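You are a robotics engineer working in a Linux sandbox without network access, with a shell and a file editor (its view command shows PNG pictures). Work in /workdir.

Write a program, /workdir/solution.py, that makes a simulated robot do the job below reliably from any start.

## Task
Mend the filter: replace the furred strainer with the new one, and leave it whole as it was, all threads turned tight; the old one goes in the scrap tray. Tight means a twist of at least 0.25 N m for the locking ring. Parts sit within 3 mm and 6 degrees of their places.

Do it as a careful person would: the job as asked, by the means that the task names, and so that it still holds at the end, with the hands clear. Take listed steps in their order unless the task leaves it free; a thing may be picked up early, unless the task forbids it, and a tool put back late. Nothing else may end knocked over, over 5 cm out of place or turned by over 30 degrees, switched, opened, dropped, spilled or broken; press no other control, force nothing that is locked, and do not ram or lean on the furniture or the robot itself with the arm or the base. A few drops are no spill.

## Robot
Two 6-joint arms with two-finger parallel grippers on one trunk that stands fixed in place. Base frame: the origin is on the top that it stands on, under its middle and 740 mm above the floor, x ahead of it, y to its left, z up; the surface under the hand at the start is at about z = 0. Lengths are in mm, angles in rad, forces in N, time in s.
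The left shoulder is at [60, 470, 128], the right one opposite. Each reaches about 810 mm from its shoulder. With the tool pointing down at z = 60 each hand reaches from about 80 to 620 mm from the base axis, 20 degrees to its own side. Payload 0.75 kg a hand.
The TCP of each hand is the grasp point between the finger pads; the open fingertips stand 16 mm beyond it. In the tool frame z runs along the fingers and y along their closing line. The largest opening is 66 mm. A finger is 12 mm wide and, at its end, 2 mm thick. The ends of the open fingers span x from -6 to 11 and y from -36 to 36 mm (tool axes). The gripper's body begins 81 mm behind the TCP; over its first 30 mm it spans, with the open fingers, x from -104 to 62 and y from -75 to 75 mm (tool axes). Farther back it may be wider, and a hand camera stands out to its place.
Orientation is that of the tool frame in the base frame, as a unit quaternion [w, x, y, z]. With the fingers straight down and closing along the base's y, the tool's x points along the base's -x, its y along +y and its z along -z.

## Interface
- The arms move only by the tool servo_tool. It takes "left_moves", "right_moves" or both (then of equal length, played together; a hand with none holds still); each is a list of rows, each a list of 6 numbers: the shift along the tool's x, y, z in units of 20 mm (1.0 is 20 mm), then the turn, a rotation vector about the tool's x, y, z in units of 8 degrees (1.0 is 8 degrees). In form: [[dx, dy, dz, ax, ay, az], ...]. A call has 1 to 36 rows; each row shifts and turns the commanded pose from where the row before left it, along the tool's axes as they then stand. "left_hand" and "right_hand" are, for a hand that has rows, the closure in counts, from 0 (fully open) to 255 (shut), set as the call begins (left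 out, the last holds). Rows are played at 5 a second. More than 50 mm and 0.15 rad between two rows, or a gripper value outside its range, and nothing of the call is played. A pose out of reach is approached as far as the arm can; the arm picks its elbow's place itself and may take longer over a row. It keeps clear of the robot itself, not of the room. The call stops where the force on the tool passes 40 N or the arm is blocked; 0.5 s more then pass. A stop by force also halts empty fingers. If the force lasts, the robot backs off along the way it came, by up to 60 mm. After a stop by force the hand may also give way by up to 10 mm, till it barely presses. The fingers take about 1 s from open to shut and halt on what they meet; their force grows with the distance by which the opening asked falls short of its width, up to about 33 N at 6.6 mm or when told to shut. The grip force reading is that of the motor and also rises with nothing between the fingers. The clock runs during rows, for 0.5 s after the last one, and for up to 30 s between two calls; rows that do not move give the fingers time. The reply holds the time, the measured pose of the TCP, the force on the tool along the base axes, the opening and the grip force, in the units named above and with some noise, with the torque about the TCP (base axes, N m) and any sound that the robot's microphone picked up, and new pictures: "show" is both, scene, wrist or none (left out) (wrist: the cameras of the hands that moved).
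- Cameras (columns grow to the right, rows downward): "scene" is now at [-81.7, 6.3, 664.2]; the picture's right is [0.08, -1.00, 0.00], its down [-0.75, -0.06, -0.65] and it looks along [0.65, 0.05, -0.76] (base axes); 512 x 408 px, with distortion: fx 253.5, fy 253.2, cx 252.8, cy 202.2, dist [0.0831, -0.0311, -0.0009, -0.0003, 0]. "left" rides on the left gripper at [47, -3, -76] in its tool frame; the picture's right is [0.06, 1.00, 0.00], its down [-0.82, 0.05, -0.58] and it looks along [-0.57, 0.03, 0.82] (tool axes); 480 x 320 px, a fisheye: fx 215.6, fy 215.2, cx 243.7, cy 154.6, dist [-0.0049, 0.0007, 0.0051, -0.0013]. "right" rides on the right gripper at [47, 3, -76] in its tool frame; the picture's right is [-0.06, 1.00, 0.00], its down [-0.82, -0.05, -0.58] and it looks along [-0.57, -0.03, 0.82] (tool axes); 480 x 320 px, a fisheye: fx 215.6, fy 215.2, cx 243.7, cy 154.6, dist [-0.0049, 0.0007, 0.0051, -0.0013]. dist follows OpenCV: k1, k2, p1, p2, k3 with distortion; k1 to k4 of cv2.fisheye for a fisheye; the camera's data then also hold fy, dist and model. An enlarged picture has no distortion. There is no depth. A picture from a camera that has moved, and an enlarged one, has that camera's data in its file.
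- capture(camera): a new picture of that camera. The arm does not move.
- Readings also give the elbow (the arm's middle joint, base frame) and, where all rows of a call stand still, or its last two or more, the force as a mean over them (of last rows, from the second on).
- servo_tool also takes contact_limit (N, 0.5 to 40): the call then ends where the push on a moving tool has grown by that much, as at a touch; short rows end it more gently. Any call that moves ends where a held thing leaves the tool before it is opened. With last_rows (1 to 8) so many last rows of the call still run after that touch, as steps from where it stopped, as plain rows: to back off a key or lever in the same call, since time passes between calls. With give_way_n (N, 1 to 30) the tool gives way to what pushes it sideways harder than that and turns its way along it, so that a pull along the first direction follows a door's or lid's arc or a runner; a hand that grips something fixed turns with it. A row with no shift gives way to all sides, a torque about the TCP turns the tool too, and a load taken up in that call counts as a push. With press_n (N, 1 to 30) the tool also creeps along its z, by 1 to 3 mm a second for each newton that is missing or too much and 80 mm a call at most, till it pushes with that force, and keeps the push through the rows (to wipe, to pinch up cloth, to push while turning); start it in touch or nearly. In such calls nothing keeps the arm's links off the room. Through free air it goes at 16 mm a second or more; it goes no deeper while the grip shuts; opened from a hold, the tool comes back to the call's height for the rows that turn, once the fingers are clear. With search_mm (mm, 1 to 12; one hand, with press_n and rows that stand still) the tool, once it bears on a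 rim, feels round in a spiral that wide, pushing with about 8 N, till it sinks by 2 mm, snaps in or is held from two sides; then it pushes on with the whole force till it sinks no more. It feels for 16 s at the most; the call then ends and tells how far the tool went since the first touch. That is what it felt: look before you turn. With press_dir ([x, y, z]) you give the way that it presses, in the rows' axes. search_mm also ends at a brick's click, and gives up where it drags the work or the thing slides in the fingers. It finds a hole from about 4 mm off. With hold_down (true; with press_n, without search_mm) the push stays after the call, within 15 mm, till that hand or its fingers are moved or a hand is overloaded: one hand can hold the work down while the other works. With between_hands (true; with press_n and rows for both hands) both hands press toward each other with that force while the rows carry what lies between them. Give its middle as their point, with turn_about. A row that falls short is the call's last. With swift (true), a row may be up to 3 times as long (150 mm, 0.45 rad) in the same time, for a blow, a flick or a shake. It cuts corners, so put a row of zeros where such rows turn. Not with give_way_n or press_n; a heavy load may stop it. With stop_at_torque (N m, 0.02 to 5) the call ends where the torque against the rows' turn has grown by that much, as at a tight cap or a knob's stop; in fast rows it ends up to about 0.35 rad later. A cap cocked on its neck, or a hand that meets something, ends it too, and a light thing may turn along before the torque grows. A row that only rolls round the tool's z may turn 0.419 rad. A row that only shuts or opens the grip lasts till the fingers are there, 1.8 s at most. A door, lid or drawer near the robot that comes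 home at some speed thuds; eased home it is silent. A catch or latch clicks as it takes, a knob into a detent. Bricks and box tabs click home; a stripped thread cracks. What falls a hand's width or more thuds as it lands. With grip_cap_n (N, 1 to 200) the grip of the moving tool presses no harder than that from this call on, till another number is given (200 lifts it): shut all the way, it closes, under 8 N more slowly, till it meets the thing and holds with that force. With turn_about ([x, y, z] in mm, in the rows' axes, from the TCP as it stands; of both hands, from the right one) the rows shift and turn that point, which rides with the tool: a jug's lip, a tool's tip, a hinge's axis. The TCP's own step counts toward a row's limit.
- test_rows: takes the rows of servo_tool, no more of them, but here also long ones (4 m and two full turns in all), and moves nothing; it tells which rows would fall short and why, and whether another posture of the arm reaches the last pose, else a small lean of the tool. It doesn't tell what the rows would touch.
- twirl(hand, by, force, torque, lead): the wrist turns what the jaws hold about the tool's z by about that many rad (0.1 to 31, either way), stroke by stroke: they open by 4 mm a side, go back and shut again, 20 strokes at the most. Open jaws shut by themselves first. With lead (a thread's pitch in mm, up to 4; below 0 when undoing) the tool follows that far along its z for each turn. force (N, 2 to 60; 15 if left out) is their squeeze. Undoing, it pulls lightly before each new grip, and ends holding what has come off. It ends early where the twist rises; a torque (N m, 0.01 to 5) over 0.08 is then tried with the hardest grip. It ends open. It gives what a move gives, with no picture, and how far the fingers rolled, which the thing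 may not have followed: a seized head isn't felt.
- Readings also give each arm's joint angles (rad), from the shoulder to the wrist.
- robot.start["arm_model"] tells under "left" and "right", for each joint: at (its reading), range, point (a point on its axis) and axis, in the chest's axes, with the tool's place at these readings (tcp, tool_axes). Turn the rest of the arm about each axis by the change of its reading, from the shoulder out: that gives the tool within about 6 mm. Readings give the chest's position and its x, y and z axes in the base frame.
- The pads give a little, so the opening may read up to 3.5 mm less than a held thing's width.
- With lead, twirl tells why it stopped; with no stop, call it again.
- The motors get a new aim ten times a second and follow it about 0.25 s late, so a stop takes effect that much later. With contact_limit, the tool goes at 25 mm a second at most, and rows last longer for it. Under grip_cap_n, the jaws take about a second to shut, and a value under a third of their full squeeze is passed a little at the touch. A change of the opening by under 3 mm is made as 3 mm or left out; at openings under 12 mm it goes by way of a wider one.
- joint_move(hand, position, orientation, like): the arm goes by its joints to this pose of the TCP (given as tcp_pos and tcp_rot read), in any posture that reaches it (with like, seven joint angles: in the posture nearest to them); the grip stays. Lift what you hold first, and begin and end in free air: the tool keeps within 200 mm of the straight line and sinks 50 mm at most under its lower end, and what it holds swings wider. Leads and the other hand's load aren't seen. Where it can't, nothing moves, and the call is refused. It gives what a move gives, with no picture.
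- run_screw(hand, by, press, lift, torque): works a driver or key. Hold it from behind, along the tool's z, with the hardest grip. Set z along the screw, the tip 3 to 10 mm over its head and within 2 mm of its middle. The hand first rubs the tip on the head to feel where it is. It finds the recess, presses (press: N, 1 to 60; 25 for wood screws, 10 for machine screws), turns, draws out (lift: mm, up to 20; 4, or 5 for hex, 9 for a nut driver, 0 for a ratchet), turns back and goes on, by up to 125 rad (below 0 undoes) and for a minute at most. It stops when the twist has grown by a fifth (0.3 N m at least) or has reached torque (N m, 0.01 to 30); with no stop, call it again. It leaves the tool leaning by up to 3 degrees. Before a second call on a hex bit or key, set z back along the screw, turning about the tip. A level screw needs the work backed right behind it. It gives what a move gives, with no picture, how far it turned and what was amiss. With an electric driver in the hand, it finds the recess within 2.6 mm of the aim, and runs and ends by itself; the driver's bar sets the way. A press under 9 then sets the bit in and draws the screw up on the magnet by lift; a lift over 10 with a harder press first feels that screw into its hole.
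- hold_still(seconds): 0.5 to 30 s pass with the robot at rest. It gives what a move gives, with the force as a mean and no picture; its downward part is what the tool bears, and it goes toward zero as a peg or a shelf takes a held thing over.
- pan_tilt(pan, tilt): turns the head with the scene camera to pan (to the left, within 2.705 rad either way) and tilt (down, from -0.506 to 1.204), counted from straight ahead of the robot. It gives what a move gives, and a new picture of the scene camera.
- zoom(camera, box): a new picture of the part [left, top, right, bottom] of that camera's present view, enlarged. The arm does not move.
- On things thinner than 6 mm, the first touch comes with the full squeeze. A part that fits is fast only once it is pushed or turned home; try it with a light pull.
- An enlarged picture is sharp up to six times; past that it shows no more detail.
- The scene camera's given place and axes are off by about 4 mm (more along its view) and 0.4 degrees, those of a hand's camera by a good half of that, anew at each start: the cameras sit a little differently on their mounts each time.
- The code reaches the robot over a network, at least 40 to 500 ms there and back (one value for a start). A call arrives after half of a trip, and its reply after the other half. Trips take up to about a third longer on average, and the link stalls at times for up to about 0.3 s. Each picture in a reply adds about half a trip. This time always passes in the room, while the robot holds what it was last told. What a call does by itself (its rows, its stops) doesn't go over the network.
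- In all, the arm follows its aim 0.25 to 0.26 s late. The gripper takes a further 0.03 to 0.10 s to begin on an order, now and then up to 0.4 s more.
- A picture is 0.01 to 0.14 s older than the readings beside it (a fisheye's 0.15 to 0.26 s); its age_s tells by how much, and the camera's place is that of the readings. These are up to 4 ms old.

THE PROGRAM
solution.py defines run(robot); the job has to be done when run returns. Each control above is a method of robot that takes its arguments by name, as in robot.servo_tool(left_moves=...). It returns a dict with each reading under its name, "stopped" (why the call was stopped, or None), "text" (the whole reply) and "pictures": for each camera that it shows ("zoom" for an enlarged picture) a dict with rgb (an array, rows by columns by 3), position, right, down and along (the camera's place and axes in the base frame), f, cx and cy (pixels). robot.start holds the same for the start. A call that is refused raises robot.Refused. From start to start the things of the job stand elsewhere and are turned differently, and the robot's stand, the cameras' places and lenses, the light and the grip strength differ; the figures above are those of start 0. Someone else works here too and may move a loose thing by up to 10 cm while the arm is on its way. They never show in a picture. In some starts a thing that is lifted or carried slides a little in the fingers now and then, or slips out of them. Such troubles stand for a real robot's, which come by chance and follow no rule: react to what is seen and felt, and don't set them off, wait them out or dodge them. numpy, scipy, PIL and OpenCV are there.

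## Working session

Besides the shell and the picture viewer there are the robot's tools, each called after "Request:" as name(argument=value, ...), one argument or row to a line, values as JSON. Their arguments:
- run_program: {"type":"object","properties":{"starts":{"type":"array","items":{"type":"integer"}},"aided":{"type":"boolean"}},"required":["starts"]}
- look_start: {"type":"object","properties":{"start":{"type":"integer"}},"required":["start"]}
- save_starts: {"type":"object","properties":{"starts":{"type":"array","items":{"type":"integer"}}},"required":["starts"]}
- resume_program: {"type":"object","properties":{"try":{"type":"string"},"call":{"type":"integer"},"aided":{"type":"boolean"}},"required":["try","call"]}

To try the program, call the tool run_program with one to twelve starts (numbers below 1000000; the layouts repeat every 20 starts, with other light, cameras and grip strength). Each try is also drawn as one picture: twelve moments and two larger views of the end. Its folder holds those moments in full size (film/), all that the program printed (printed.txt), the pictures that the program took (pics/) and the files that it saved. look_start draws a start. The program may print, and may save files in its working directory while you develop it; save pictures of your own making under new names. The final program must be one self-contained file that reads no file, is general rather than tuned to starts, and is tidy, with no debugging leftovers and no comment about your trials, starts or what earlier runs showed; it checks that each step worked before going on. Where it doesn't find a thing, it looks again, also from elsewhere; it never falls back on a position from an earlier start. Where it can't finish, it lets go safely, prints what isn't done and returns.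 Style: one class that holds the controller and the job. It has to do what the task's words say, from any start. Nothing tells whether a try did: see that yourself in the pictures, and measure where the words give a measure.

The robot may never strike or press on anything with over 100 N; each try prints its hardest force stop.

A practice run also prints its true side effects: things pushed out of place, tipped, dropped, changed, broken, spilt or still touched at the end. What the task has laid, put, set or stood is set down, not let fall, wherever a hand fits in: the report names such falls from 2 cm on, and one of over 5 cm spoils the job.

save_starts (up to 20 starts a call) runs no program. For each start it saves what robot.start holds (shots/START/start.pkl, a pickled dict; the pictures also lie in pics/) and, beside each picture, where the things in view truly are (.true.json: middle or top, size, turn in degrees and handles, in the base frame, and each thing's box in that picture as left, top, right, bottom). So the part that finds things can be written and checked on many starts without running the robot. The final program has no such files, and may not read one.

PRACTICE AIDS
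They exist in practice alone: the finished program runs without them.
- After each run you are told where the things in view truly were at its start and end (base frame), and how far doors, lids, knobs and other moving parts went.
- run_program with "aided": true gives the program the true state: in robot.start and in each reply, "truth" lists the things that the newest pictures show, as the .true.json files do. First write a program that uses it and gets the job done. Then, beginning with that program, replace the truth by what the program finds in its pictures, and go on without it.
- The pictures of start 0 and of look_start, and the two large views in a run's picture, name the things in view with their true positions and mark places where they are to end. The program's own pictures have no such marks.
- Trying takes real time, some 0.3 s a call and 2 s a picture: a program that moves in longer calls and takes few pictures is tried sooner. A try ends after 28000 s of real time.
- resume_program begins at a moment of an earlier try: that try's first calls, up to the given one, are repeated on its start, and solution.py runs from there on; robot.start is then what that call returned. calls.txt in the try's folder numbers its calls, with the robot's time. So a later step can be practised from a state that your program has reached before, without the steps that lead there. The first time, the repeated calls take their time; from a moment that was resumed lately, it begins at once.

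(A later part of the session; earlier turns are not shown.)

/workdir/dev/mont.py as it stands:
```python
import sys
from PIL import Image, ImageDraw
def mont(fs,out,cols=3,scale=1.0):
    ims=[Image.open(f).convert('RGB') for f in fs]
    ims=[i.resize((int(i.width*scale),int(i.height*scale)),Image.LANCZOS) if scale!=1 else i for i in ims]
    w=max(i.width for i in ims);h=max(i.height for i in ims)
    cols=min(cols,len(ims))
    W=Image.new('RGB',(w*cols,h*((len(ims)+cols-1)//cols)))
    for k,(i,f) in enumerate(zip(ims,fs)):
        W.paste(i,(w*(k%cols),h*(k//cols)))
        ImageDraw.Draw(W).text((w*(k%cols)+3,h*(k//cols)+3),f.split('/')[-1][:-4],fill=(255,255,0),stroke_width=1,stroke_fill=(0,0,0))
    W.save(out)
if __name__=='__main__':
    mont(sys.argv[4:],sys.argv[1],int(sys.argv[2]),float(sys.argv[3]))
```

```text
[432] settle 0 [-0.57 -0.3   0.06] 
[434] twist 0.78 45.36 0.13 0.05 [ 3.5  5.3 -2.2] 
[435] twist 0.66 45.32 0.12 0.04 [ 3.6  5.3 -2.2] 
[436] twist 0.54 45.28 0.04 -0.04 [ 4.1  5.2 -2.3] 
[437] twist 0.42 45.24 0.09 0.01 [3.4 6.5 0.3] 
[438] twist 0.3 45.21 0.04 -0.04 [3.3 5.8 0. ] 
[439] twist 0.18 45.17 0.07 -0.01 [ 3.   6.4 -0.6] 
[440] twist 0.06 45.13 0.05 -0.03 [3.4 7.8 0.3] 
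[441] twist -0.06 45.09 0.04 -0.04 [ 0.4 -4.1  1. ] 
[442] twist -0.18 45.05 0.22 0.14 [ 0.9 -3.4  0. ] 
[443] twist -0.23 45.04 0.34 0.26 [-0.1 -5.2  2. ] 
[444] twist -0.28 45.02 0.41 0.33 [ 1.5 -2.6  0.6] 
[445] twist -0.33 45.01 0.48 0.4 [ 0.8 -4.8  2. ] 
[446] twist -0.38 45.0 0.65 0.57 [ 2.2 -3.4  1.1] 
[446] stroke ring 45.0 p [-0.28  1.8   1.35] F [ 2.2 -3.4  1.1] tw 0.65 57.1 T ring 78.0 45.0 head [156.0, -60.0] -65.0
[451] sight right blue [ 0.9  -0.77  3.1  -0.36 -0.28 -0.34] [0.11 0.11 0.23 0.12 0.14 0.16] 1.0 dbg/451_79.jpg
[451]   surprise 5.39 
      head [149.15 -62.19] yaw 114.3 err [-6.85 -2.19] -0.7 off [ 25.57  13.81  -4.46 -80.52  31.21 -37.57]
[452] sight right dark [ 0.3   0.92 -1.2  -0.6  -0.01 -0.  ] [0.22 0.34 0.52 0.93 0.89 0.06] 0.84 dbg/452_80.jpg
      part ring [149.46 -61.27  43.8 ] tilt [-0.01  0.61] err [-6.55 -1.17 -0.7 ] true tilt 0
CHECKPOINT c9 call 452 clock 691.6 real 1430
===== clear the hands

start 9: the program ran to its end; ended at 732 s after 472 calls; force stops 0; side effects: none; picture: runs/025_start9/film.png
truly, at the start (base frame, mm): inlet filter head middle [195.0, 42.0, 36.0], turned -48.0 degrees; new strainer middle [301.0, 267.0, 43.0], turned -91.0 degrees; centring cap middle [195.0, 42.0, 136.0], turned -48.0 degrees; filter bowl middle [195.0, 42.0, 103.0], turned -48.0 degrees; locking ring middle [195.0, 42.0, 54.0], turned -48.0 degrees; furred strainer middle [195.0, 42.0, 97.0], turned -48.0 degrees; scrap top [349.0, -160.0, 4.0], turned -79.0 degrees; cartridge tray middle [361.0, 322.0, 7.0], turned -91.0 degrees; scrap tray middle [349.0, -160.0, 13.0], turned -79.0 degrees; filter leaflet middle [605.0, 90.0, 133.0], turned -90.0 degrees
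truly, at the end (base frame, mm): inlet filter head middle [194.0, 51.0, 36.0], turned -47.0 degrees; new strainer middle [194.0, 50.0, 97.0], turned -122.0 degrees; centring cap middle [194.0, 50.0, 136.0], turned -48.0 degrees; filter bowl middle [194.0, 50.0, 103.0], turned -46.0 degrees; locking ring middle [194.0, 51.0, 55.0], turned 129.0 degrees; furred strainer middle [358.0, -158.0, 43.0], turned -76.0 degrees; scrap top [349.0, -160.0, 4.0], turned -79.0 degrees; cartridge tray middle [361.0, 322.0, 7.0], turned -91.0 degrees; scrap tray middle [349.0, -160.0, 13.0], turned -79.0 degrees
w 132.9 err [ 2.44 -1.42] -0.1 off [  9.06   4.47  -6.1  -23.26 -14.12  81.25]
[433] settle 0 [ 0.11  0.78 -0.28] 
[435] twist 0.58 45.87 0.12 0.03 [ 1.  -7.  -2.3] 
[436] twist 0.46 45.83 0.12 0.03 [ 0.3 -6.8 -1.7] 
[437] twist 0.34 45.79 0.09 0.0 [  2.5 -11.2  -3.3] 
[438] twist 0.22 45.75 0.08 -0.01 [ 1.6 -9.8 -4.6] 
[439] twist 0.1 45.72 0.08 -0.01 [ 1.9 -9.7 -2.8] 
[440] twist -0.02 45.68 0.07 -0.01 [ 2.3 -9.6 -6.1] 
[441] twist -0.14 45.64 0.02 -0.06 [-2.4  3.3  1.7] 
[442] twist -0.26 45.6 0.06 -0.03 [-2.6  5.2  1.8] 
[443] twist -0.38 45.56 0.07 -0.01 [-2.7  3.4  0.3] 
[444] twist -0.5 45.53 0.06 -0.02 [-2.6  1.3  0.2] 
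[445] twist -0.62 45.49 0.08 -0.0 [-2.1  3.5  0.3] 
[446] twist -0.74 45.45 0.09 0.01 [-2.7  3.9  0.8] 
[447] twist -0.86 45.41 0.13 0.04 [-3.5  6.6  0.5] 
[448] twist -0.9 45.4 0.07 -0.01 [-3.3  5.1  1.2] 
[448] stroke ring 45.4 p [-0.75 -0.83  0.41] F [-3.3  5.1  1.2] tw 0.07 56.2 T ring -159.0 45.0 head [194.0, 49.0] -47.0
[452] sight left blue [ 0.25  0.22 -0.1   0.    0.02 -0.1 ] [0.14 0.11 0.22 0.13 0.14 0.21] 0.96 dbg/452_83.jpg
[452]   surprise 0.12 
      head [196.23  47.78] yaw 132.8 err [ 2.23 -1.22] -0.2 off [  8.76   4.15  -6.06 -22.69 -13.6   80.9 ]
[452] settle 0 [-0.15  0.51  1.13] 
[454] twist 0.58 45.36 0.13 0.05 [  2.8 -12.2  -5.1] 
[455] twist 0.46 45.32 0.12 0.03 [ 1.  -8.3 -3.6] 
[456] twist 0.34 45.28 0.08 0.0 [ 1.5 -9.7 -4.5] 
[457] twist 0.22 45.24 0.09 0.01 [  1.9 -11.9  -4.6] 
[458] twist 0.1 45.21 0.07 -0.01 [ 1.7 -9.9 -3.6] 
[459] twist -0.02 45.17 0.04 -0.04 [ 2.5 -9.2 -5.4] 
[460] twist -0.14 45.13 0.07 -0.01 [-2.2  2.4 -0.7] 
[461] twist -0.26 45.09 0.07 -0.01 [-2.6  5.1 -0.1] 
[462] twist -0.38 45.05 0.07 -0.01 [-1.   3.9 -1.4] 
[463] twist -0.5 45.02 0.28 0.2 [-2.8  4.1 -0.9] 
[464] twist -0.55 45.0 0.48 0.4 [-3.2  4.3 -2.9] 
[465] twist -0.6 45.0 0.56 0.48 [-2.9  4.  -0.5] 
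[465] stroke ring 45.0 p [-0.41  0.16 -0.41] F [-2.9  4.  -0.5] tw 0.56 56.6 T ring 129.0 45.0 head [194.0, 51.0] -47.0
[470] sight left blue [ 0.63 -0.91  0.39 -0.04  0.15 -0.28] [0.3  0.11 0.26 0.11 0.16 0.23] 1.0 dbg/470_84.jpg
[470]   surprise 0.35 
      head [195.95  49.23] yaw 132.6 err [ 1.95 -1.77] -0.4 off [  9.07   4.47  -5.97 -21.9  -11.98  82.69]
[471] sight left dark [-0.   -0.38 -0.14  0.6  -0.19  0.  ] [0.24 0.32 0.5  0.89 0.88 0.06] 0.84 dbg/471_85.jpg
      part ring [195.95  48.85  44.86] tilt [-0.19 -0.6 ] err [ 1.92 -2.25 -0.64] true tilt 0
CHECKPOINT c9 call 471 clock 725.8 real 1405
===== clear the hands

start 10: the program ran to its end; ended at 454 s after 273 calls; force stops 0; side effects: wf bowl is still touched; picture: runs/025_start10/film.png
truly, at the start (base frame, mm): inlet filter head middle [235.0, -56.0, 36.0], turned -91.0 degrees; new strainer middle [202.0, 255.0, 43.0], turned -116.0 degrees; centring cap middle [235.0, -56.0, 136.0], turned -91.0 degrees; filter bowl middle [235.0, -56.0, 103.0], turned -91.0 degrees; locking ring middle [235.0, -56.0, 54.0], turned -91.0 degrees; furred strainer middle [235.0, -56.0, 97.0], turned -91.0 degrees; scrap top [288.0, -253.0, 4.0], turned -107.0 degrees; scrap tray middle [288.0, -253.0, 13.0], turned -107.0 degrees; filter leaflet middle [555.0, -10.0, 133.0], turned -90.0 degrees; cartridge tray middle [280.0, 278.0, 7.0], turned -116.0 degrees
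truly, at the end (base frame, mm): inlet filter head middle [233.0, -62.0, 36.0], turned -92.0 degrees; new strainer middle [163.0, -66.0, 27.0], turned -66.0 degrees; centring cap middle [85.0, -66.0, 8.0], turned -24.0 degrees; filter bowl middle [234.0, -61.0, 189.0], turned -94.0 degrees; locking ring middle [235.0, -61.0, 141.0], turned 63.0 degrees; furred strainer middle [290.0, -252.0, 43.0], turned -117.0 degrees; scrap top [288.0, -253.0, 4.0], turned -107.0 degrees; cartridge tray middle [280.0, 278.0, 7.0], turned -116.0 degrees; scrap tray middle [288.0, -253.0, 13.0], turned -107.0 degrees; filter leaflet middle [555.0, -10.0, 133.0], turned -90.0 degrees
[-0.18 -0.71  9.85] [ 0.3  0.1 -2.9] 
[254] sight right blue [ 1.45  0.75  0.31  0.05 -0.15  0.03] [0.38 0.15 0.68 0.12 0.13 0.21] 0.53 dbg/254_57.jpg
[254]   surprise 1.55 
[255] sight right blue [-0.14 -0.41  0.59 -0.05 -0.09 -0.1 ] [0.29 0.17 1.01 0.44 0.45 0.37] 0.55 dbg/255_58.jpg
[255]   surprise 0.02 
TROUBLE trying to fit the bowl: the filter is not where it was
[257] TEXT servo_tool ['heard: thud']
[259] sight scene blue [-0.45  0.21  4.14  0.38 -0.05 -3.98] [0.14 0.46 0.9  0.27 0.32 0.16] 0.94 dbg/259_59.jpg
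      part filter [229.81 -60.46   4.14] tilt [ 0.38 -0.06] err [-2.96  1.51  3.64] true tilt 0
[260] sight scene red [-1.24 -7.8  -0.88  0.44 -0.08  3.82] [0.19 0.61 0.86 0.22 0.28 0.15] 0.97 dbg/260_60.jpg
      part scrap tray [ 286.82 -253.98   -0.88] tilt [ 0.4  -0.22] err [-1.09 -1.03 -1.38] true tilt 0
[261] sight scene rust [-4.88  0.03  2.59  0.14  0.19  1.09] [ 1.88  0.17  2.68  0.24  0.36 11.09] 1.0 dbg/261_61.jpg
      part old strainer [ 287.96 -253.25    2.59] tilt [ 0.09 -0.22] err [-1.98 -1.4  -1.41] true tilt 0
CHECKPOINT c7 call 261 clock 434.4 real 736
===== fit the bowl
[263] sight right blue [-3.07 -1.86  2.56 -0.25 -0.47 -0.71] [0.6  0.27 1.24 0.28 0.39 0.39] 0.63 dbg/263_62.jpg
[263]   surprise 0.26 
[264] sight right blue [-2.15 -2.33 -0.21 -0.35 -1.12  0.26] [0.23 0.18 0.7  0.29 0.27 0.22] 0.64 dbg/264_63.jpg
[264]   surprise 3.21 
TROUBLE trying to fit the bowl: the filter is not where it was
[268] sight scene blue [-0.45  0.22  4.17  0.39 -0.05 -3.98] [0.14 0.46 0.9  0.27 0.32 0.16] 0.94 dbg/268_64.jpg
      part filter [229.79 -60.45   4.17] tilt [ 0.39 -0.05] err [-2.96  1.51  3.67] true tilt 0
[269] sight scene red [-1.24 -7.81 -0.89  0.44 -0.08  3.82] [0.19 0.62 0.86 0.22 0.28 0.16] 0.97 dbg/269_65.jpg
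      part scrap tray [ 286.83 -253.98   -0.89] tilt [ 0.39 -0.23] err [-1.09 -1.03 -1.39] true tilt 0
[270] sight scene rust [-4.94  0.02  2.66  0.12  0.19  0.51] [ 1.85  0.18  2.64  0.24  0.36 11.34] 1.0 dbg/270_66.jpg
      part old strainer [ 287.91 -253.23    2.66] tilt [ 0.09 -0.21] err [-2.02 -1.37 -1.34] true tilt 0
CHECKPOINT c7 call 270 clock 446.9 real 777
===== fit the bowl
[272] sight right blue [-2.78 -1.94  2.83 -0.43 -0.53 -0.62] [0.79 0.3  1.52 0.31 0.5  0.45] 0.6 dbg/272_67.jpg
[272]   surprise 0.24 
[273] sight right blue [-1.81 -2.35  0.1  -0.39 -1.25  0.35] [0.21 0.17 0.68 0.28 0.26 0.21] 0.64 dbg/273_68.jpg
[273]   surprise 2.24 
TROUBLE trying to fit the bowl: the filter is not where it was

start 11: the program ran to its end; ended at 653 s after 453 calls; force stops 0; side effects: none; picture: runs/025_start11/film.png
truly, at the start (base frame, mm): inlet filter head middle [345.0, 63.0, 36.0], turned -6.0 degrees; new strainer middle [256.0, 295.0, 43.0], turned -95.0 degrees; centring cap middle [345.0, 63.0, 136.0], turned -6.0 degrees; filter bowl middle [345.0, 63.0, 103.0], turned -6.0 degrees; locking ring middle [345.0, 63.0, 54.0], turned -6.0 degrees; furred strainer middle [345.0, 63.0, 97.0], turned -6.0 degrees; scrap top [320.0, -181.0, 4.0], turned -60.0 degrees; cartridge tray middle [321.0, 345.0, 7.0], turned -95.0 degrees; scrap tray middle [320.0, -181.0, 13.0], turned -60.0 degrees; filter leaflet middle [606.0, 107.0, 133.0], turned -91.0 degrees
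truly, at the end (base frame, mm): inlet filter head middle [338.0, 73.0, 36.0], turned -6.0 degrees; new strainer middle [338.0, 73.0, 97.0], turned -109.0 degrees; centring cap middle [338.0, 73.0, 136.0], turned -12.0 degrees; filter bowl middle [339.0, 72.0, 103.0], turned -5.0 degrees; locking ring middle [338.0, 73.0, 54.0], turned 153.0 degrees; furred strainer middle [322.0, -175.0, 43.0], turned -24.0 degrees; scrap top [320.0, -181.0, 4.0], turned -60.0 degrees; cartridge tray middle [321.0, 345.0, 7.0], turned -95.0 degrees; scrap tray middle [320.0, -181.0, 13.0], turned -60.0 degrees
0.   -0.   -0.11] [0.18 0.11 0.2  0.13 0.16 0.2 ] 1.0 dbg/416_74.jpg
[416]   surprise 0.1 
      head [340.73  70.27] yaw -5.8 err [ 1.73 -1.73] 0.2 off [ -0.13   1.49  -0.17  -5.75  -9.87 -23.43]
[416] settle 0 [-0.41 -0.52  0.6 ] 
[418] twist 0.78 45.81 0.14 0.04 [ 3.8 -9.7 -3.2] 
[419] twist 0.66 45.77 0.1 0.0 [  4.  -10.1  -4.6] 
[420] twist 0.54 45.73 0.15 0.05 [ 4.8 -8.3 -3. ] 
[421] twist 0.42 45.69 0.11 0.01 [ 4.3 -8.1 -4.2] 
[422] twist 0.3 45.65 0.1 -0.0 [ 3.5 -7.7 -3.3] 
[423] twist 0.18 45.61 0.09 -0.01 [ 3.6 -6.8 -3.1] 
[424] twist 0.06 45.58 0.01 -0.08 [ 4.2 -7.4 -4.6] 
[425] twist -0.06 45.54 0.05 -0.05 [-4.4  5.   0.7] 
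[426] twist -0.18 45.5 0.09 -0.01 [-3.9  4.5  0.9] 
[427] twist -0.3 45.46 0.08 -0.01 [-3.8  4.1 -0.6] 
[428] twist -0.42 45.42 0.09 -0.01 [-3.6  4.1 -0.1] 
[429] twist -0.54 45.39 0.11 0.01 [-3.5  3.2 -1.6] 
[430] twist -0.66 45.35 0.18 0.08 [-5.1  4.1 -1.1] 
[431] twist -0.78 45.31 0.07 -0.03 [-5.2  5.5  0.2] 
[432] twist -0.9 45.27 0.14 0.05 [-5.2  6.2 -2. ] 
[432] stroke ring 45.3 p [ 0.23  1.33 -1.48] F [-5.2  6.2 -2. ] tw 0.14 57.0 T ring -153.0 45.0 head [339.0, 72.0] -6.0
[436] sight left blue [ 0.39  0.66  0.12  0.01 -0.01 -0.19] [0.15 0.11 0.21 0.12 0.16 0.19] 1.0 dbg/436_75.jpg
[436]   surprise 0.41 
      head [340.91  70.64] yaw -6.0 err [ 1.91 -1.36] -0.0 off [  0.41   1.76  -0.3   -5.53 -10.07 -23.3 ]
[436] settle 0 [-0.1   0.9   0.45] 
[438] twist 0.78 45.23 0.13 0.03 [ 4.  -7.9 -2.8] 
[439] twist 0.66 45.19 0.1 -0.0 [ 3.3 -7.  -2.8] 
[440] twist 0.54 45.16 0.11 0.01 [ 3.4 -8.5 -4. ] 
[441] twist 0.42 45.12 0.13 0.03 [  6.8 -11.1  -4.8] 
[442] twist 0.3 45.08 0.08 -0.01 [  5.8 -10.2  -4.6] 
[443] twist 0.18 45.04 0.18 0.08 [ 5.  -9.7 -4.6] 
[444] twist 0.06 45.0 0.14 0.04 [ 3.6 -6.5 -3. ] 
[445] twist -0.06 45.0 0.58 0.48 [-3.8  1.6 -1. ] 
[446] twist -0.11 45.0 0.64 0.54 [-2.  -1.1  0.5] 
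[446] stroke ring 45.0 p [-0.13  0.1  -0.37] F [-2.  -1.1  0.5] tw 0.64 56.3 T ring 153.0 45.0 head [338.0, 73.0] -6.0
[451] sight left blue [-0.19  0.77  2.74 -0.28 -0.45 -1.03] [0.12 0.12 0.22 0.13 0.15 0.17] 0.99 dbg/451_76.jpg
[451]   surprise 4.21 
      head [338.72  73.28] yaw -6.9 err [0.72 0.28] -0.9 off [  1.2    3.3    3.52  -5.77  -6.6  -18.19]
[452] sight left dark [ 0.3  -0.28 -0.77  0.27  0.3  -0.  ] [0.23 0.38 0.69 1.   0.88 0.06] 0.7 dbg/452_77.jpg
      part ring [339.02  73.    44.23] tilt [ 0.3  -0.28] err [ 1.07 -0.05 -0.27] true tilt 0
CHECKPOINT c9 call 452 clock 647.8 real 1266
===== clear the hands

start 12: the program crashed; ended at 17 s after 11 calls; force stops 0; side effects: none; picture: runs/025_start12/film.png
truly, at the start (base frame, mm): inlet filter head middle [208.0, -27.0, 36.0], turned -45.0 degrees; new strainer middle [230.0, 222.0, 43.0], turned -90.0 degrees; centring cap middle [208.0, -27.0, 136.0], turned -45.0 degrees; filter bowl middle [208.0, -27.0, 103.0], turned -45.0 degrees; locking ring middle [208.0, -27.0, 54.0], turned -45.0 degrees; furred strainer middle [208.0, -27.0, 97.0], turned -45.0 degrees; scrap top [320.0, -288.0, 4.0], turned -118.0 degrees; scrap tray middle [320.0, -288.0, 13.0], turned -118.0 degrees; filter leaflet middle [555.0, -15.0, 133.0], turned -89.0 degrees; cartridge tray middle [290.0, 277.0, 7.0], turned -90.0 degrees
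truly, at the end (base frame, mm): inlet filter head middle [208.0, -27.0, 36.0], turned -45.0 degrees; new strainer middle [230.0, 222.0, 43.0], turned -90.0 degrees; centring cap middle [208.0, -27.0, 136.0], turned -45.0 degrees; filter bowl middle [208.0, -27.0, 103.0], turned -45.0 degrees; locking ring middle [208.0, -27.0, 54.0], turned -45.0 degrees; furred strainer middle [208.0, -27.0, 97.0], turned -45.0 degrees; scrap top [320.0, -288.0, 4.0], turned -118.0 degrees; scrap tray middle [320.0, -288.0, 13.0], turned -118.0 degrees; cartridge tray middle [290.0, 277.0, 7.0], turned -90.0 degrees
CHECKPOINT c0 call 0 clock 0.0 real 0
===== find the things
[3] mount left [ 2.85 -1.45 -0.53  0.    0.02  0.02] 1.0 dbg/003_1.jpg
[6] mount right [ 0.94 -1.46  0.54  0.    0.01 -0.01] 1.0 dbg/006_2.jpg
[9] sight scene blue [ 0.1   1.96  0.6  -0.11  0.01 -2.35] [0.38 0.31 1.03 0.33 0.3  0.16] 0.9 dbg/009_3.jpg
      part filter [208.6  -21.38   0.6 ] tilt [-0.08 -0.07] err [0.55 5.58 0.1 ] true tilt 0
[10] sight scene red [-1.75 -4.49  2.02  0.71  0.07  5.11] [0.17 0.81 1.01 0.22 0.28 0.17] 0.96 dbg/010_4.jpg
      part scrap tray [ 322.83 -283.89    2.02] tilt [ 0.66 -0.3 ] err [2.98 4.04 1.52] true tilt 0
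[11] sight scene white [-1.24 -0.71  1.14 -0.05  0.04 -1.21] [ 1.53  0.16  2.51  0.22  0.33 10.94] 1.0 dbg/011_5.jpg
      part new strainer [231.41 230.7    1.14] tilt [0.   0.06] err [ 1.41  8.74 -2.86] true tilt 0
solution.py:60: RuntimeWarning: invalid value encountered in divide
  return v / np.linalg.norm(v, axis=-1, keepdims=True)
[11] spot right [  60. -470.] nan dbg/011_6.jpg
TROUBLE trying to find the things: there is no room on the table
Traceback (most recent call last):
  File "solution.py", line 1064, in run
    try: d.run()
         ~~~~~^^
  File "solution.py", line 983, in run
    self.recover()
    ~~~~~~~~~~~~^^
  File "solution.py", line 964, in recover
    name = self.held[hand]
           ~~~~~~~~~^^^^^^
KeyError: None

start 13: the program ran to its end; ended at 720 s after 446 calls; force stops 0; side effects: none; picture: runs/025_start13/film.png
truly, at the start (base frame, mm): inlet filter head middle [299.0, 115.0, 36.0], turned -49.0 degrees; new strainer middle [276.0, 304.0, 43.0], turned -78.0 degrees; centring cap middle [299.0, 115.0, 136.0], turned -49.0 degrees; filter bowl middle [299.0, 115.0, 103.0], turned -49.0 degrees; locking ring middle [299.0, 115.0, 54.0], turned -49.0 degrees; furred strainer middle [299.0, 115.0, 97.0], turned -49.0 degrees; scrap top [319.0, -147.0, 4.0], turned -95.0 degrees; scrap tray middle [319.0, -147.0, 13.0], turned -95.0 degrees; cartridge tray middle [323.0, 371.0, 7.0], turned -78.0 degrees; filter leaflet middle [605.0, 90.0, 133.0], turned -90.0 degrees
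truly, at the end (base frame, mm): inlet filter head middle [291.0, 126.0, 36.0], turned -52.0 degrees; new strainer middle [291.0, 125.0, 97.0], turned -101.0 degrees; centring cap middle [292.0, 125.0, 136.0], turned -50.0 degrees; filter bowl middle [291.0, 125.0, 103.0], turned -51.0 degrees; locking ring middle [291.0, 126.0, 54.0], turned 81.0 degrees; furred strainer middle [323.0, -142.0, 43.0], turned -65.0 degrees; scrap top [319.0, -147.0, 4.0], turned -95.0 degrees; cartridge tray middle [323.0, 371.0, 7.0], turned -78.0 degrees; scrap tray middle [319.0, -147.0, 13.0], turned -95.0 degrees
     head [291.45 121.47] yaw 129.0 err [ 0.45 -3.53] -0.0 off [-19.47   2.84 -12.76  45.48  22.5  -35.55]
[406] settle 2 [-0.32 -0.38  0.03] 
[408] twist 0.78 45.81 0.14 0.04 [ 1.  -3.8 -1.8] 
[409] twist 0.66 45.77 0.12 0.02 [-1.3 -2.  -0.2] 
[410] twist 0.54 45.73 0.13 0.03 [ 0.4 -2.6 -0.2] 
[411] twist 0.42 45.69 0.15 0.05 [-0.8 -2.2 -0.2] 
[412] twist 0.3 45.65 0.05 -0.05 [ 1.5 -4.1 -2.8] 
[413] twist 0.18 45.61 0.11 0.01 [ 0.3 -4.1 -2.7] 
[414] twist 0.06 45.58 0.06 -0.04 [ 4.5 -7.4 -6.8] 
[415] twist -0.06 45.54 0.1 -0.0 [-1.9 -0.4 -0.3] 
[416] twist -0.18 45.5 0.09 -0.01 [-3.3 -0.5 -0.2] 
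[417] twist -0.3 45.46 0.12 0.02 [-3.2  1.6  0.2] 
[418] twist -0.42 45.42 0.11 0.01 [-3.   3.  -0.2] 
[419] twist -0.54 45.39 0.08 -0.02 [-3.3  1.8  0.1] 
[420] twist -0.66 45.35 0.1 0.0 [-3.4  1.   0.5] 
[421] twist -0.78 45.31 0.13 0.03 [-5.2  3.3  0.6] 
[422] twist -0.9 45.27 0.16 0.06 [-5.5  3.   0.8] 
[422] stroke ring 45.3 p [-0.5  -0.7   0.54] F [-5.5  3.   0.8] tw 0.16 57.0 T ring 136.0 45.0 head [291.0, 126.0] -52.0
[426] sight left blue [ 0.6   0.12  0.02  0.06  0.02 -0.17] [0.1  0.12 0.2  0.15 0.12 0.17] 1.0 dbg/426_75.jpg
[426]   surprise 0.47 
      head [291.19 121.91] yaw 128.8 err [ 0.19 -4.09] 0.8 off [-19.55   3.22 -13.02  44.78  22.94 -35.81]
[427] settle 1 [-0.07  0.86 -0.62] 
[429] twist 0.78 45.23 0.14 0.04 [-0.2 -5.9 -0.5] 
[430] twist 0.66 45.19 0.13 0.03 [ 1.1 -4.9 -0.2] 
[431] twist 0.54 45.16 0.02 -0.08 [ 1.6 -5.7  0.3] 
[432] twist 0.42 45.12 0.11 0.01 [ 0.  -4.4 -0.1] 
[433] twist 0.3 45.08 0.1 -0.0 [ 0.9 -3.8 -0.1] 
[434] twist 0.18 45.04 0.13 0.03 [ 1.4 -4.9  0.1] 
[435] twist 0.06 45.0 0.25 0.15 [ 0.6 -4.5  0.2] 
[436] twist 0.01 45.0 0.31 0.21 [ 1.4 -3.2 -0.4] 
[437] twist -0.04 45.0 0.45 0.35 [-1.7 -0.6  3. ] 
[438] twist -0.09 45.0 0.52 0.42 [-5.6  5.1  1. ] 
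[439] twist -0.14 45.0 0.62 0.52 [-3.3  0.6  1.4] 
[439] stroke ring 45.0 p [0.31 0.53 0.5 ] F [-3.3  0.6  1.4] tw 0.62 56.4 T ring 82.0 45.0 head [291.0, 126.0] -52.0
[444] sight left blue [-0.23 -0.05  0.71 -0.05  0.18 -0.36] [0.39 0.1  0.28 0.13 0.17 0.24] 1.0 dbg/444_76.jpg
[444]   surprise 0.35 
      head [290.67 122.34] yaw 128.5 err [-0.33 -3.66] 0.5 off [-19.22   3.68 -12.25  44.91  24.73 -33.9 ]
[445] sight left dark [ 0.05 -0.16  0.17  0.28  0.1   0.  ] [0.23 0.28 0.63 0.95 0.87 0.06] 0.82 dbg/445_77.jpg
      part ring [290.72 122.19  45.17] tilt [ 0.1  -0.28] err [-0.26 -3.86  0.67] true tilt 0
CHECKPOINT c9 call 445 clock 713.9 real 1357
===== clear the hands
```

```bash
cd /workdir; sed -n '/CHECKPOINT c6/,/\[259\]/p' runs/025_start10/printed.txt | grep -v surprise | cut -c1-170 | head -50; for s in 1 2 3 4 8 9 11 13; do echo "== $s"; grep -E "TROUBLE|STOPPED|TEXT|spot" runs/025_start$s/printed.txt | cut -c1-150; done
```

```text
CHECKPOINT c6 call 207 clock 366.7 real 629
===== fit the cap
[210] sight right blue [ 0.47 -1.36 -1.48  0.02 -0.02  0.  ] [0.15 0.5  0.61 0.56 0.54 0.06] 1.0 dbg/210_49.jpg
      part cap [ 115.89 -164.63    0.52] tilt [-0.02 -0.02] err [-1.11  1.37  0.02] true tilt 0
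[213] sight right blue [-0.15  0.14 -2.13  0.01 -0.01  0.  ] [0.14 0.4  0.48 0.56 0.54 0.06] 1.0 dbg/213_50.jpg
      part cap [ 115.75 -164.49   -0.13] tilt [-0.01 -0.01] err [-1.26  1.51 -0.63] true tilt 0
[215] settle 2 [-0.59  0.25 -0.97] 
[216] take cap 25.0 [ 0.9  0.8 -0.4] 
[217] lift 3 [0.97 1.3  4.15] [ 0.2  0.1 -2.7] 
[218] lift 7 [-0.    1.35  8.06] [-0.9  1.  -2.3] 
[219] lift 12 [ 0.33  1.19 13.2 ] [-0.1  0.1 -2.7] 
[222] sight right blue [ 0.89  0.17 -0.04 -0.1  -0.01  0.07] [0.23 0.11 0.37 0.08 0.11 0.17] 1.0 dbg/222_51.jpg
      head [232.38 -61.52] yaw 87.7 err [-0.62  0.48] -0.3 off [  4.5    4.28  -8.8  -29.5   24.09  61.85]
[223] sight right blue [-0.33 -0.05 -0.04 -0.04  0.13 -0.  ] [0.89 0.23 0.79 1.09 2.44 0.06] 1.0 dbg/223_52.jpg
      part cap [231.85 -62.21 160.31] tilt [0.28 0.63] err [-1.11 -0.13 -0.19] true tilt 1
[225] settle 1 [ 0.1   0.59 -0.72] 
[226] lower 140.22 [-1.38  0.41  0.35] [-0.2  3.   0.8] 
[227] lower 137.72 [-0.3  -0.19  0.23] [-0.4  0.6  1.7] 
[228] lower 135.22 [ 0.55  0.33 -0.26] [ 0.7 -0.3  1.9] 
[229] lower 132.72 [ 0.83 -0.22 -0.45] [1.6 2.3 0.5] 
[230] lower 130.22 [-0.08  1.27 -0.29] [-0.7  0.6  1.5] 
[231] lower 127.72 [-0.34  0.97  0.59] [0.1 0.1 5.1] 
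[232] lower 125.22 [-0.45  0.52  2.8 ] [-1.1 -1.   5.2] 
[233] lower 122.72 [0.95 1.62 5.31] [-0.5  0.2  9.8] 
[237] sight right blue [-0.32  0.16 -0.03  0.    0.02  0.02] [0.23 0.11 0.3  0.06 0.09 0.18] 1.0 dbg/237_53.jpg
      head [232.32 -61.62] yaw 87.7 err [-0.68  0.38] -0.3 off [  4.41   4.51  -9.16 -29.46  23.83  61.91]
[238] sight right blue [-0.14  0.1   0.32  0.   -0.05  0.  ] [0.22 0.38 0.53 1.49 1.2  0.06] 1.0 dbg/238_54.jpg
      part cap [232.18 -61.52 128.32] tilt [-0.05 -0.  ] err [-0.83  0.47 -0.18] true tilt 0
CHECKPOINT c7 call 238 clock 407.1 real 680
===== fit the bowl
[240] sight right dark [ 0.21 -2.05 -4.37  0.1  -0.11  0.  ] [0.24 0.21 0.62 0.33 0.31 0.06] 0.78 dbg/240_55.jpg
      part bowl [ 412.3  -125.17   -2.37] tilt [-0.12 -0.1 ] err [ 1.2  -1.25 -2.37] true tilt 0
[243] sight right dark [-0.63  0.27 -3.57  0.24  0.12  0.  ] [0.19 0.22 0.4  0.34 0.29 0.06] 0.82 dbg/243_56.jpg
      part bowl [ 411.67 -124.9    -1.57] tilt [ 0.12 -0.24] err [ 0.77 -1.11 -1.57] true tilt 0
[247] settle 4 [-0.58  0.41  0.69] 
[248] take bowl 39.0 [ 3.4  3.5 -0.6] 
[249] lift 3 [-0.79 -1.43  0.33] [ 4.2  2.5 -0.6] 
[250] lift 7 [-0.7  -1.04  4.92] [ 0.6  0.7 -3.5] 
[251] lift 12 [-0.18 -0.71  9.85] [ 0.3  0.1 -2.9] 
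[254] sight right blue [ 1.45  0.75  0.31  0.05 -0.15  0.03] [0.38 0.15 0.68 0.12 0.13 0.21] 0.53 dbg/254_57.jpg
[255] sight right blue [-0.14 -0.41  0.59 -0.05 -0.09 -0.1 ] [0.29 0.17 1.01 0.44 0.45 0.37] 0.55 dbg/255_58.jpg
TROUBLE trying to fit the bowl: the filter is not where it was
[257] TEXT servo_tool ['heard: thud']
[259] sight scene blue [-0.45  0.21  4.14  0.38 -0.05 -3.98] [0.14 0.46 0.9  0.27 0.32 0.16] 0.94 dbg/259_59.jpg
== 1
[11] spot right [235. -55.] 30.29 dbg/011_6.jpg
[11] spot right [ 155. -195.] 30.98 dbg/011_7.jpg
== 2
[11] spot left [150.  65.] 30.92 dbg/011_6.jpg
[11] spot left [350. 465.] 28.94 dbg/011_7.jpg
== 3
[11] spot left [245.  35.] 30.0 dbg/011_6.jpg
[11] spot left [145. 160.] 30.08 dbg/011_7.jpg
TROUBLE trying to take off the cap: the fingers missed the cap
TROUBLE trying to take off the cap: the fingers missed the cap
== 4
[11] spot left [170.  10.] 30.01 dbg/011_6.jpg
[11] spot left [115. 165.] 31.68 dbg/011_7.jpg
== 8
[11] spot right [320. -45.] 30.98 dbg/011_6.jpg
[11] spot right [  70. -180.] 28.8 dbg/011_7.jpg
== 9
[11] spot left [ 85. 150.] 30.19 dbg/011_6.jpg
[11] spot left [365. 110.] 29.95 dbg/011_7.jpg
TROUBLE trying to fit the bowl: the bowl is not where it was
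== 11
[11] spot left [200.  -5.] 30.08 dbg/011_6.jpg
[11] spot left [200. 155.] 30.0 dbg/011_7.jpg
== 13
[11] spot left [160.  35.] 30.25 dbg/011_6.jpg
[11] spot left [155. 195.] 30.08 dbg/011_7.jpg
```

```bash
cd /workdir && R=runs/025_start10/dbg; python3 dev/mont.py /tmp/m.png 3 0.7 $R/254_57.jpg $R/255_58.jpg $R/263_62.jpg
```

```text
(no output)
```

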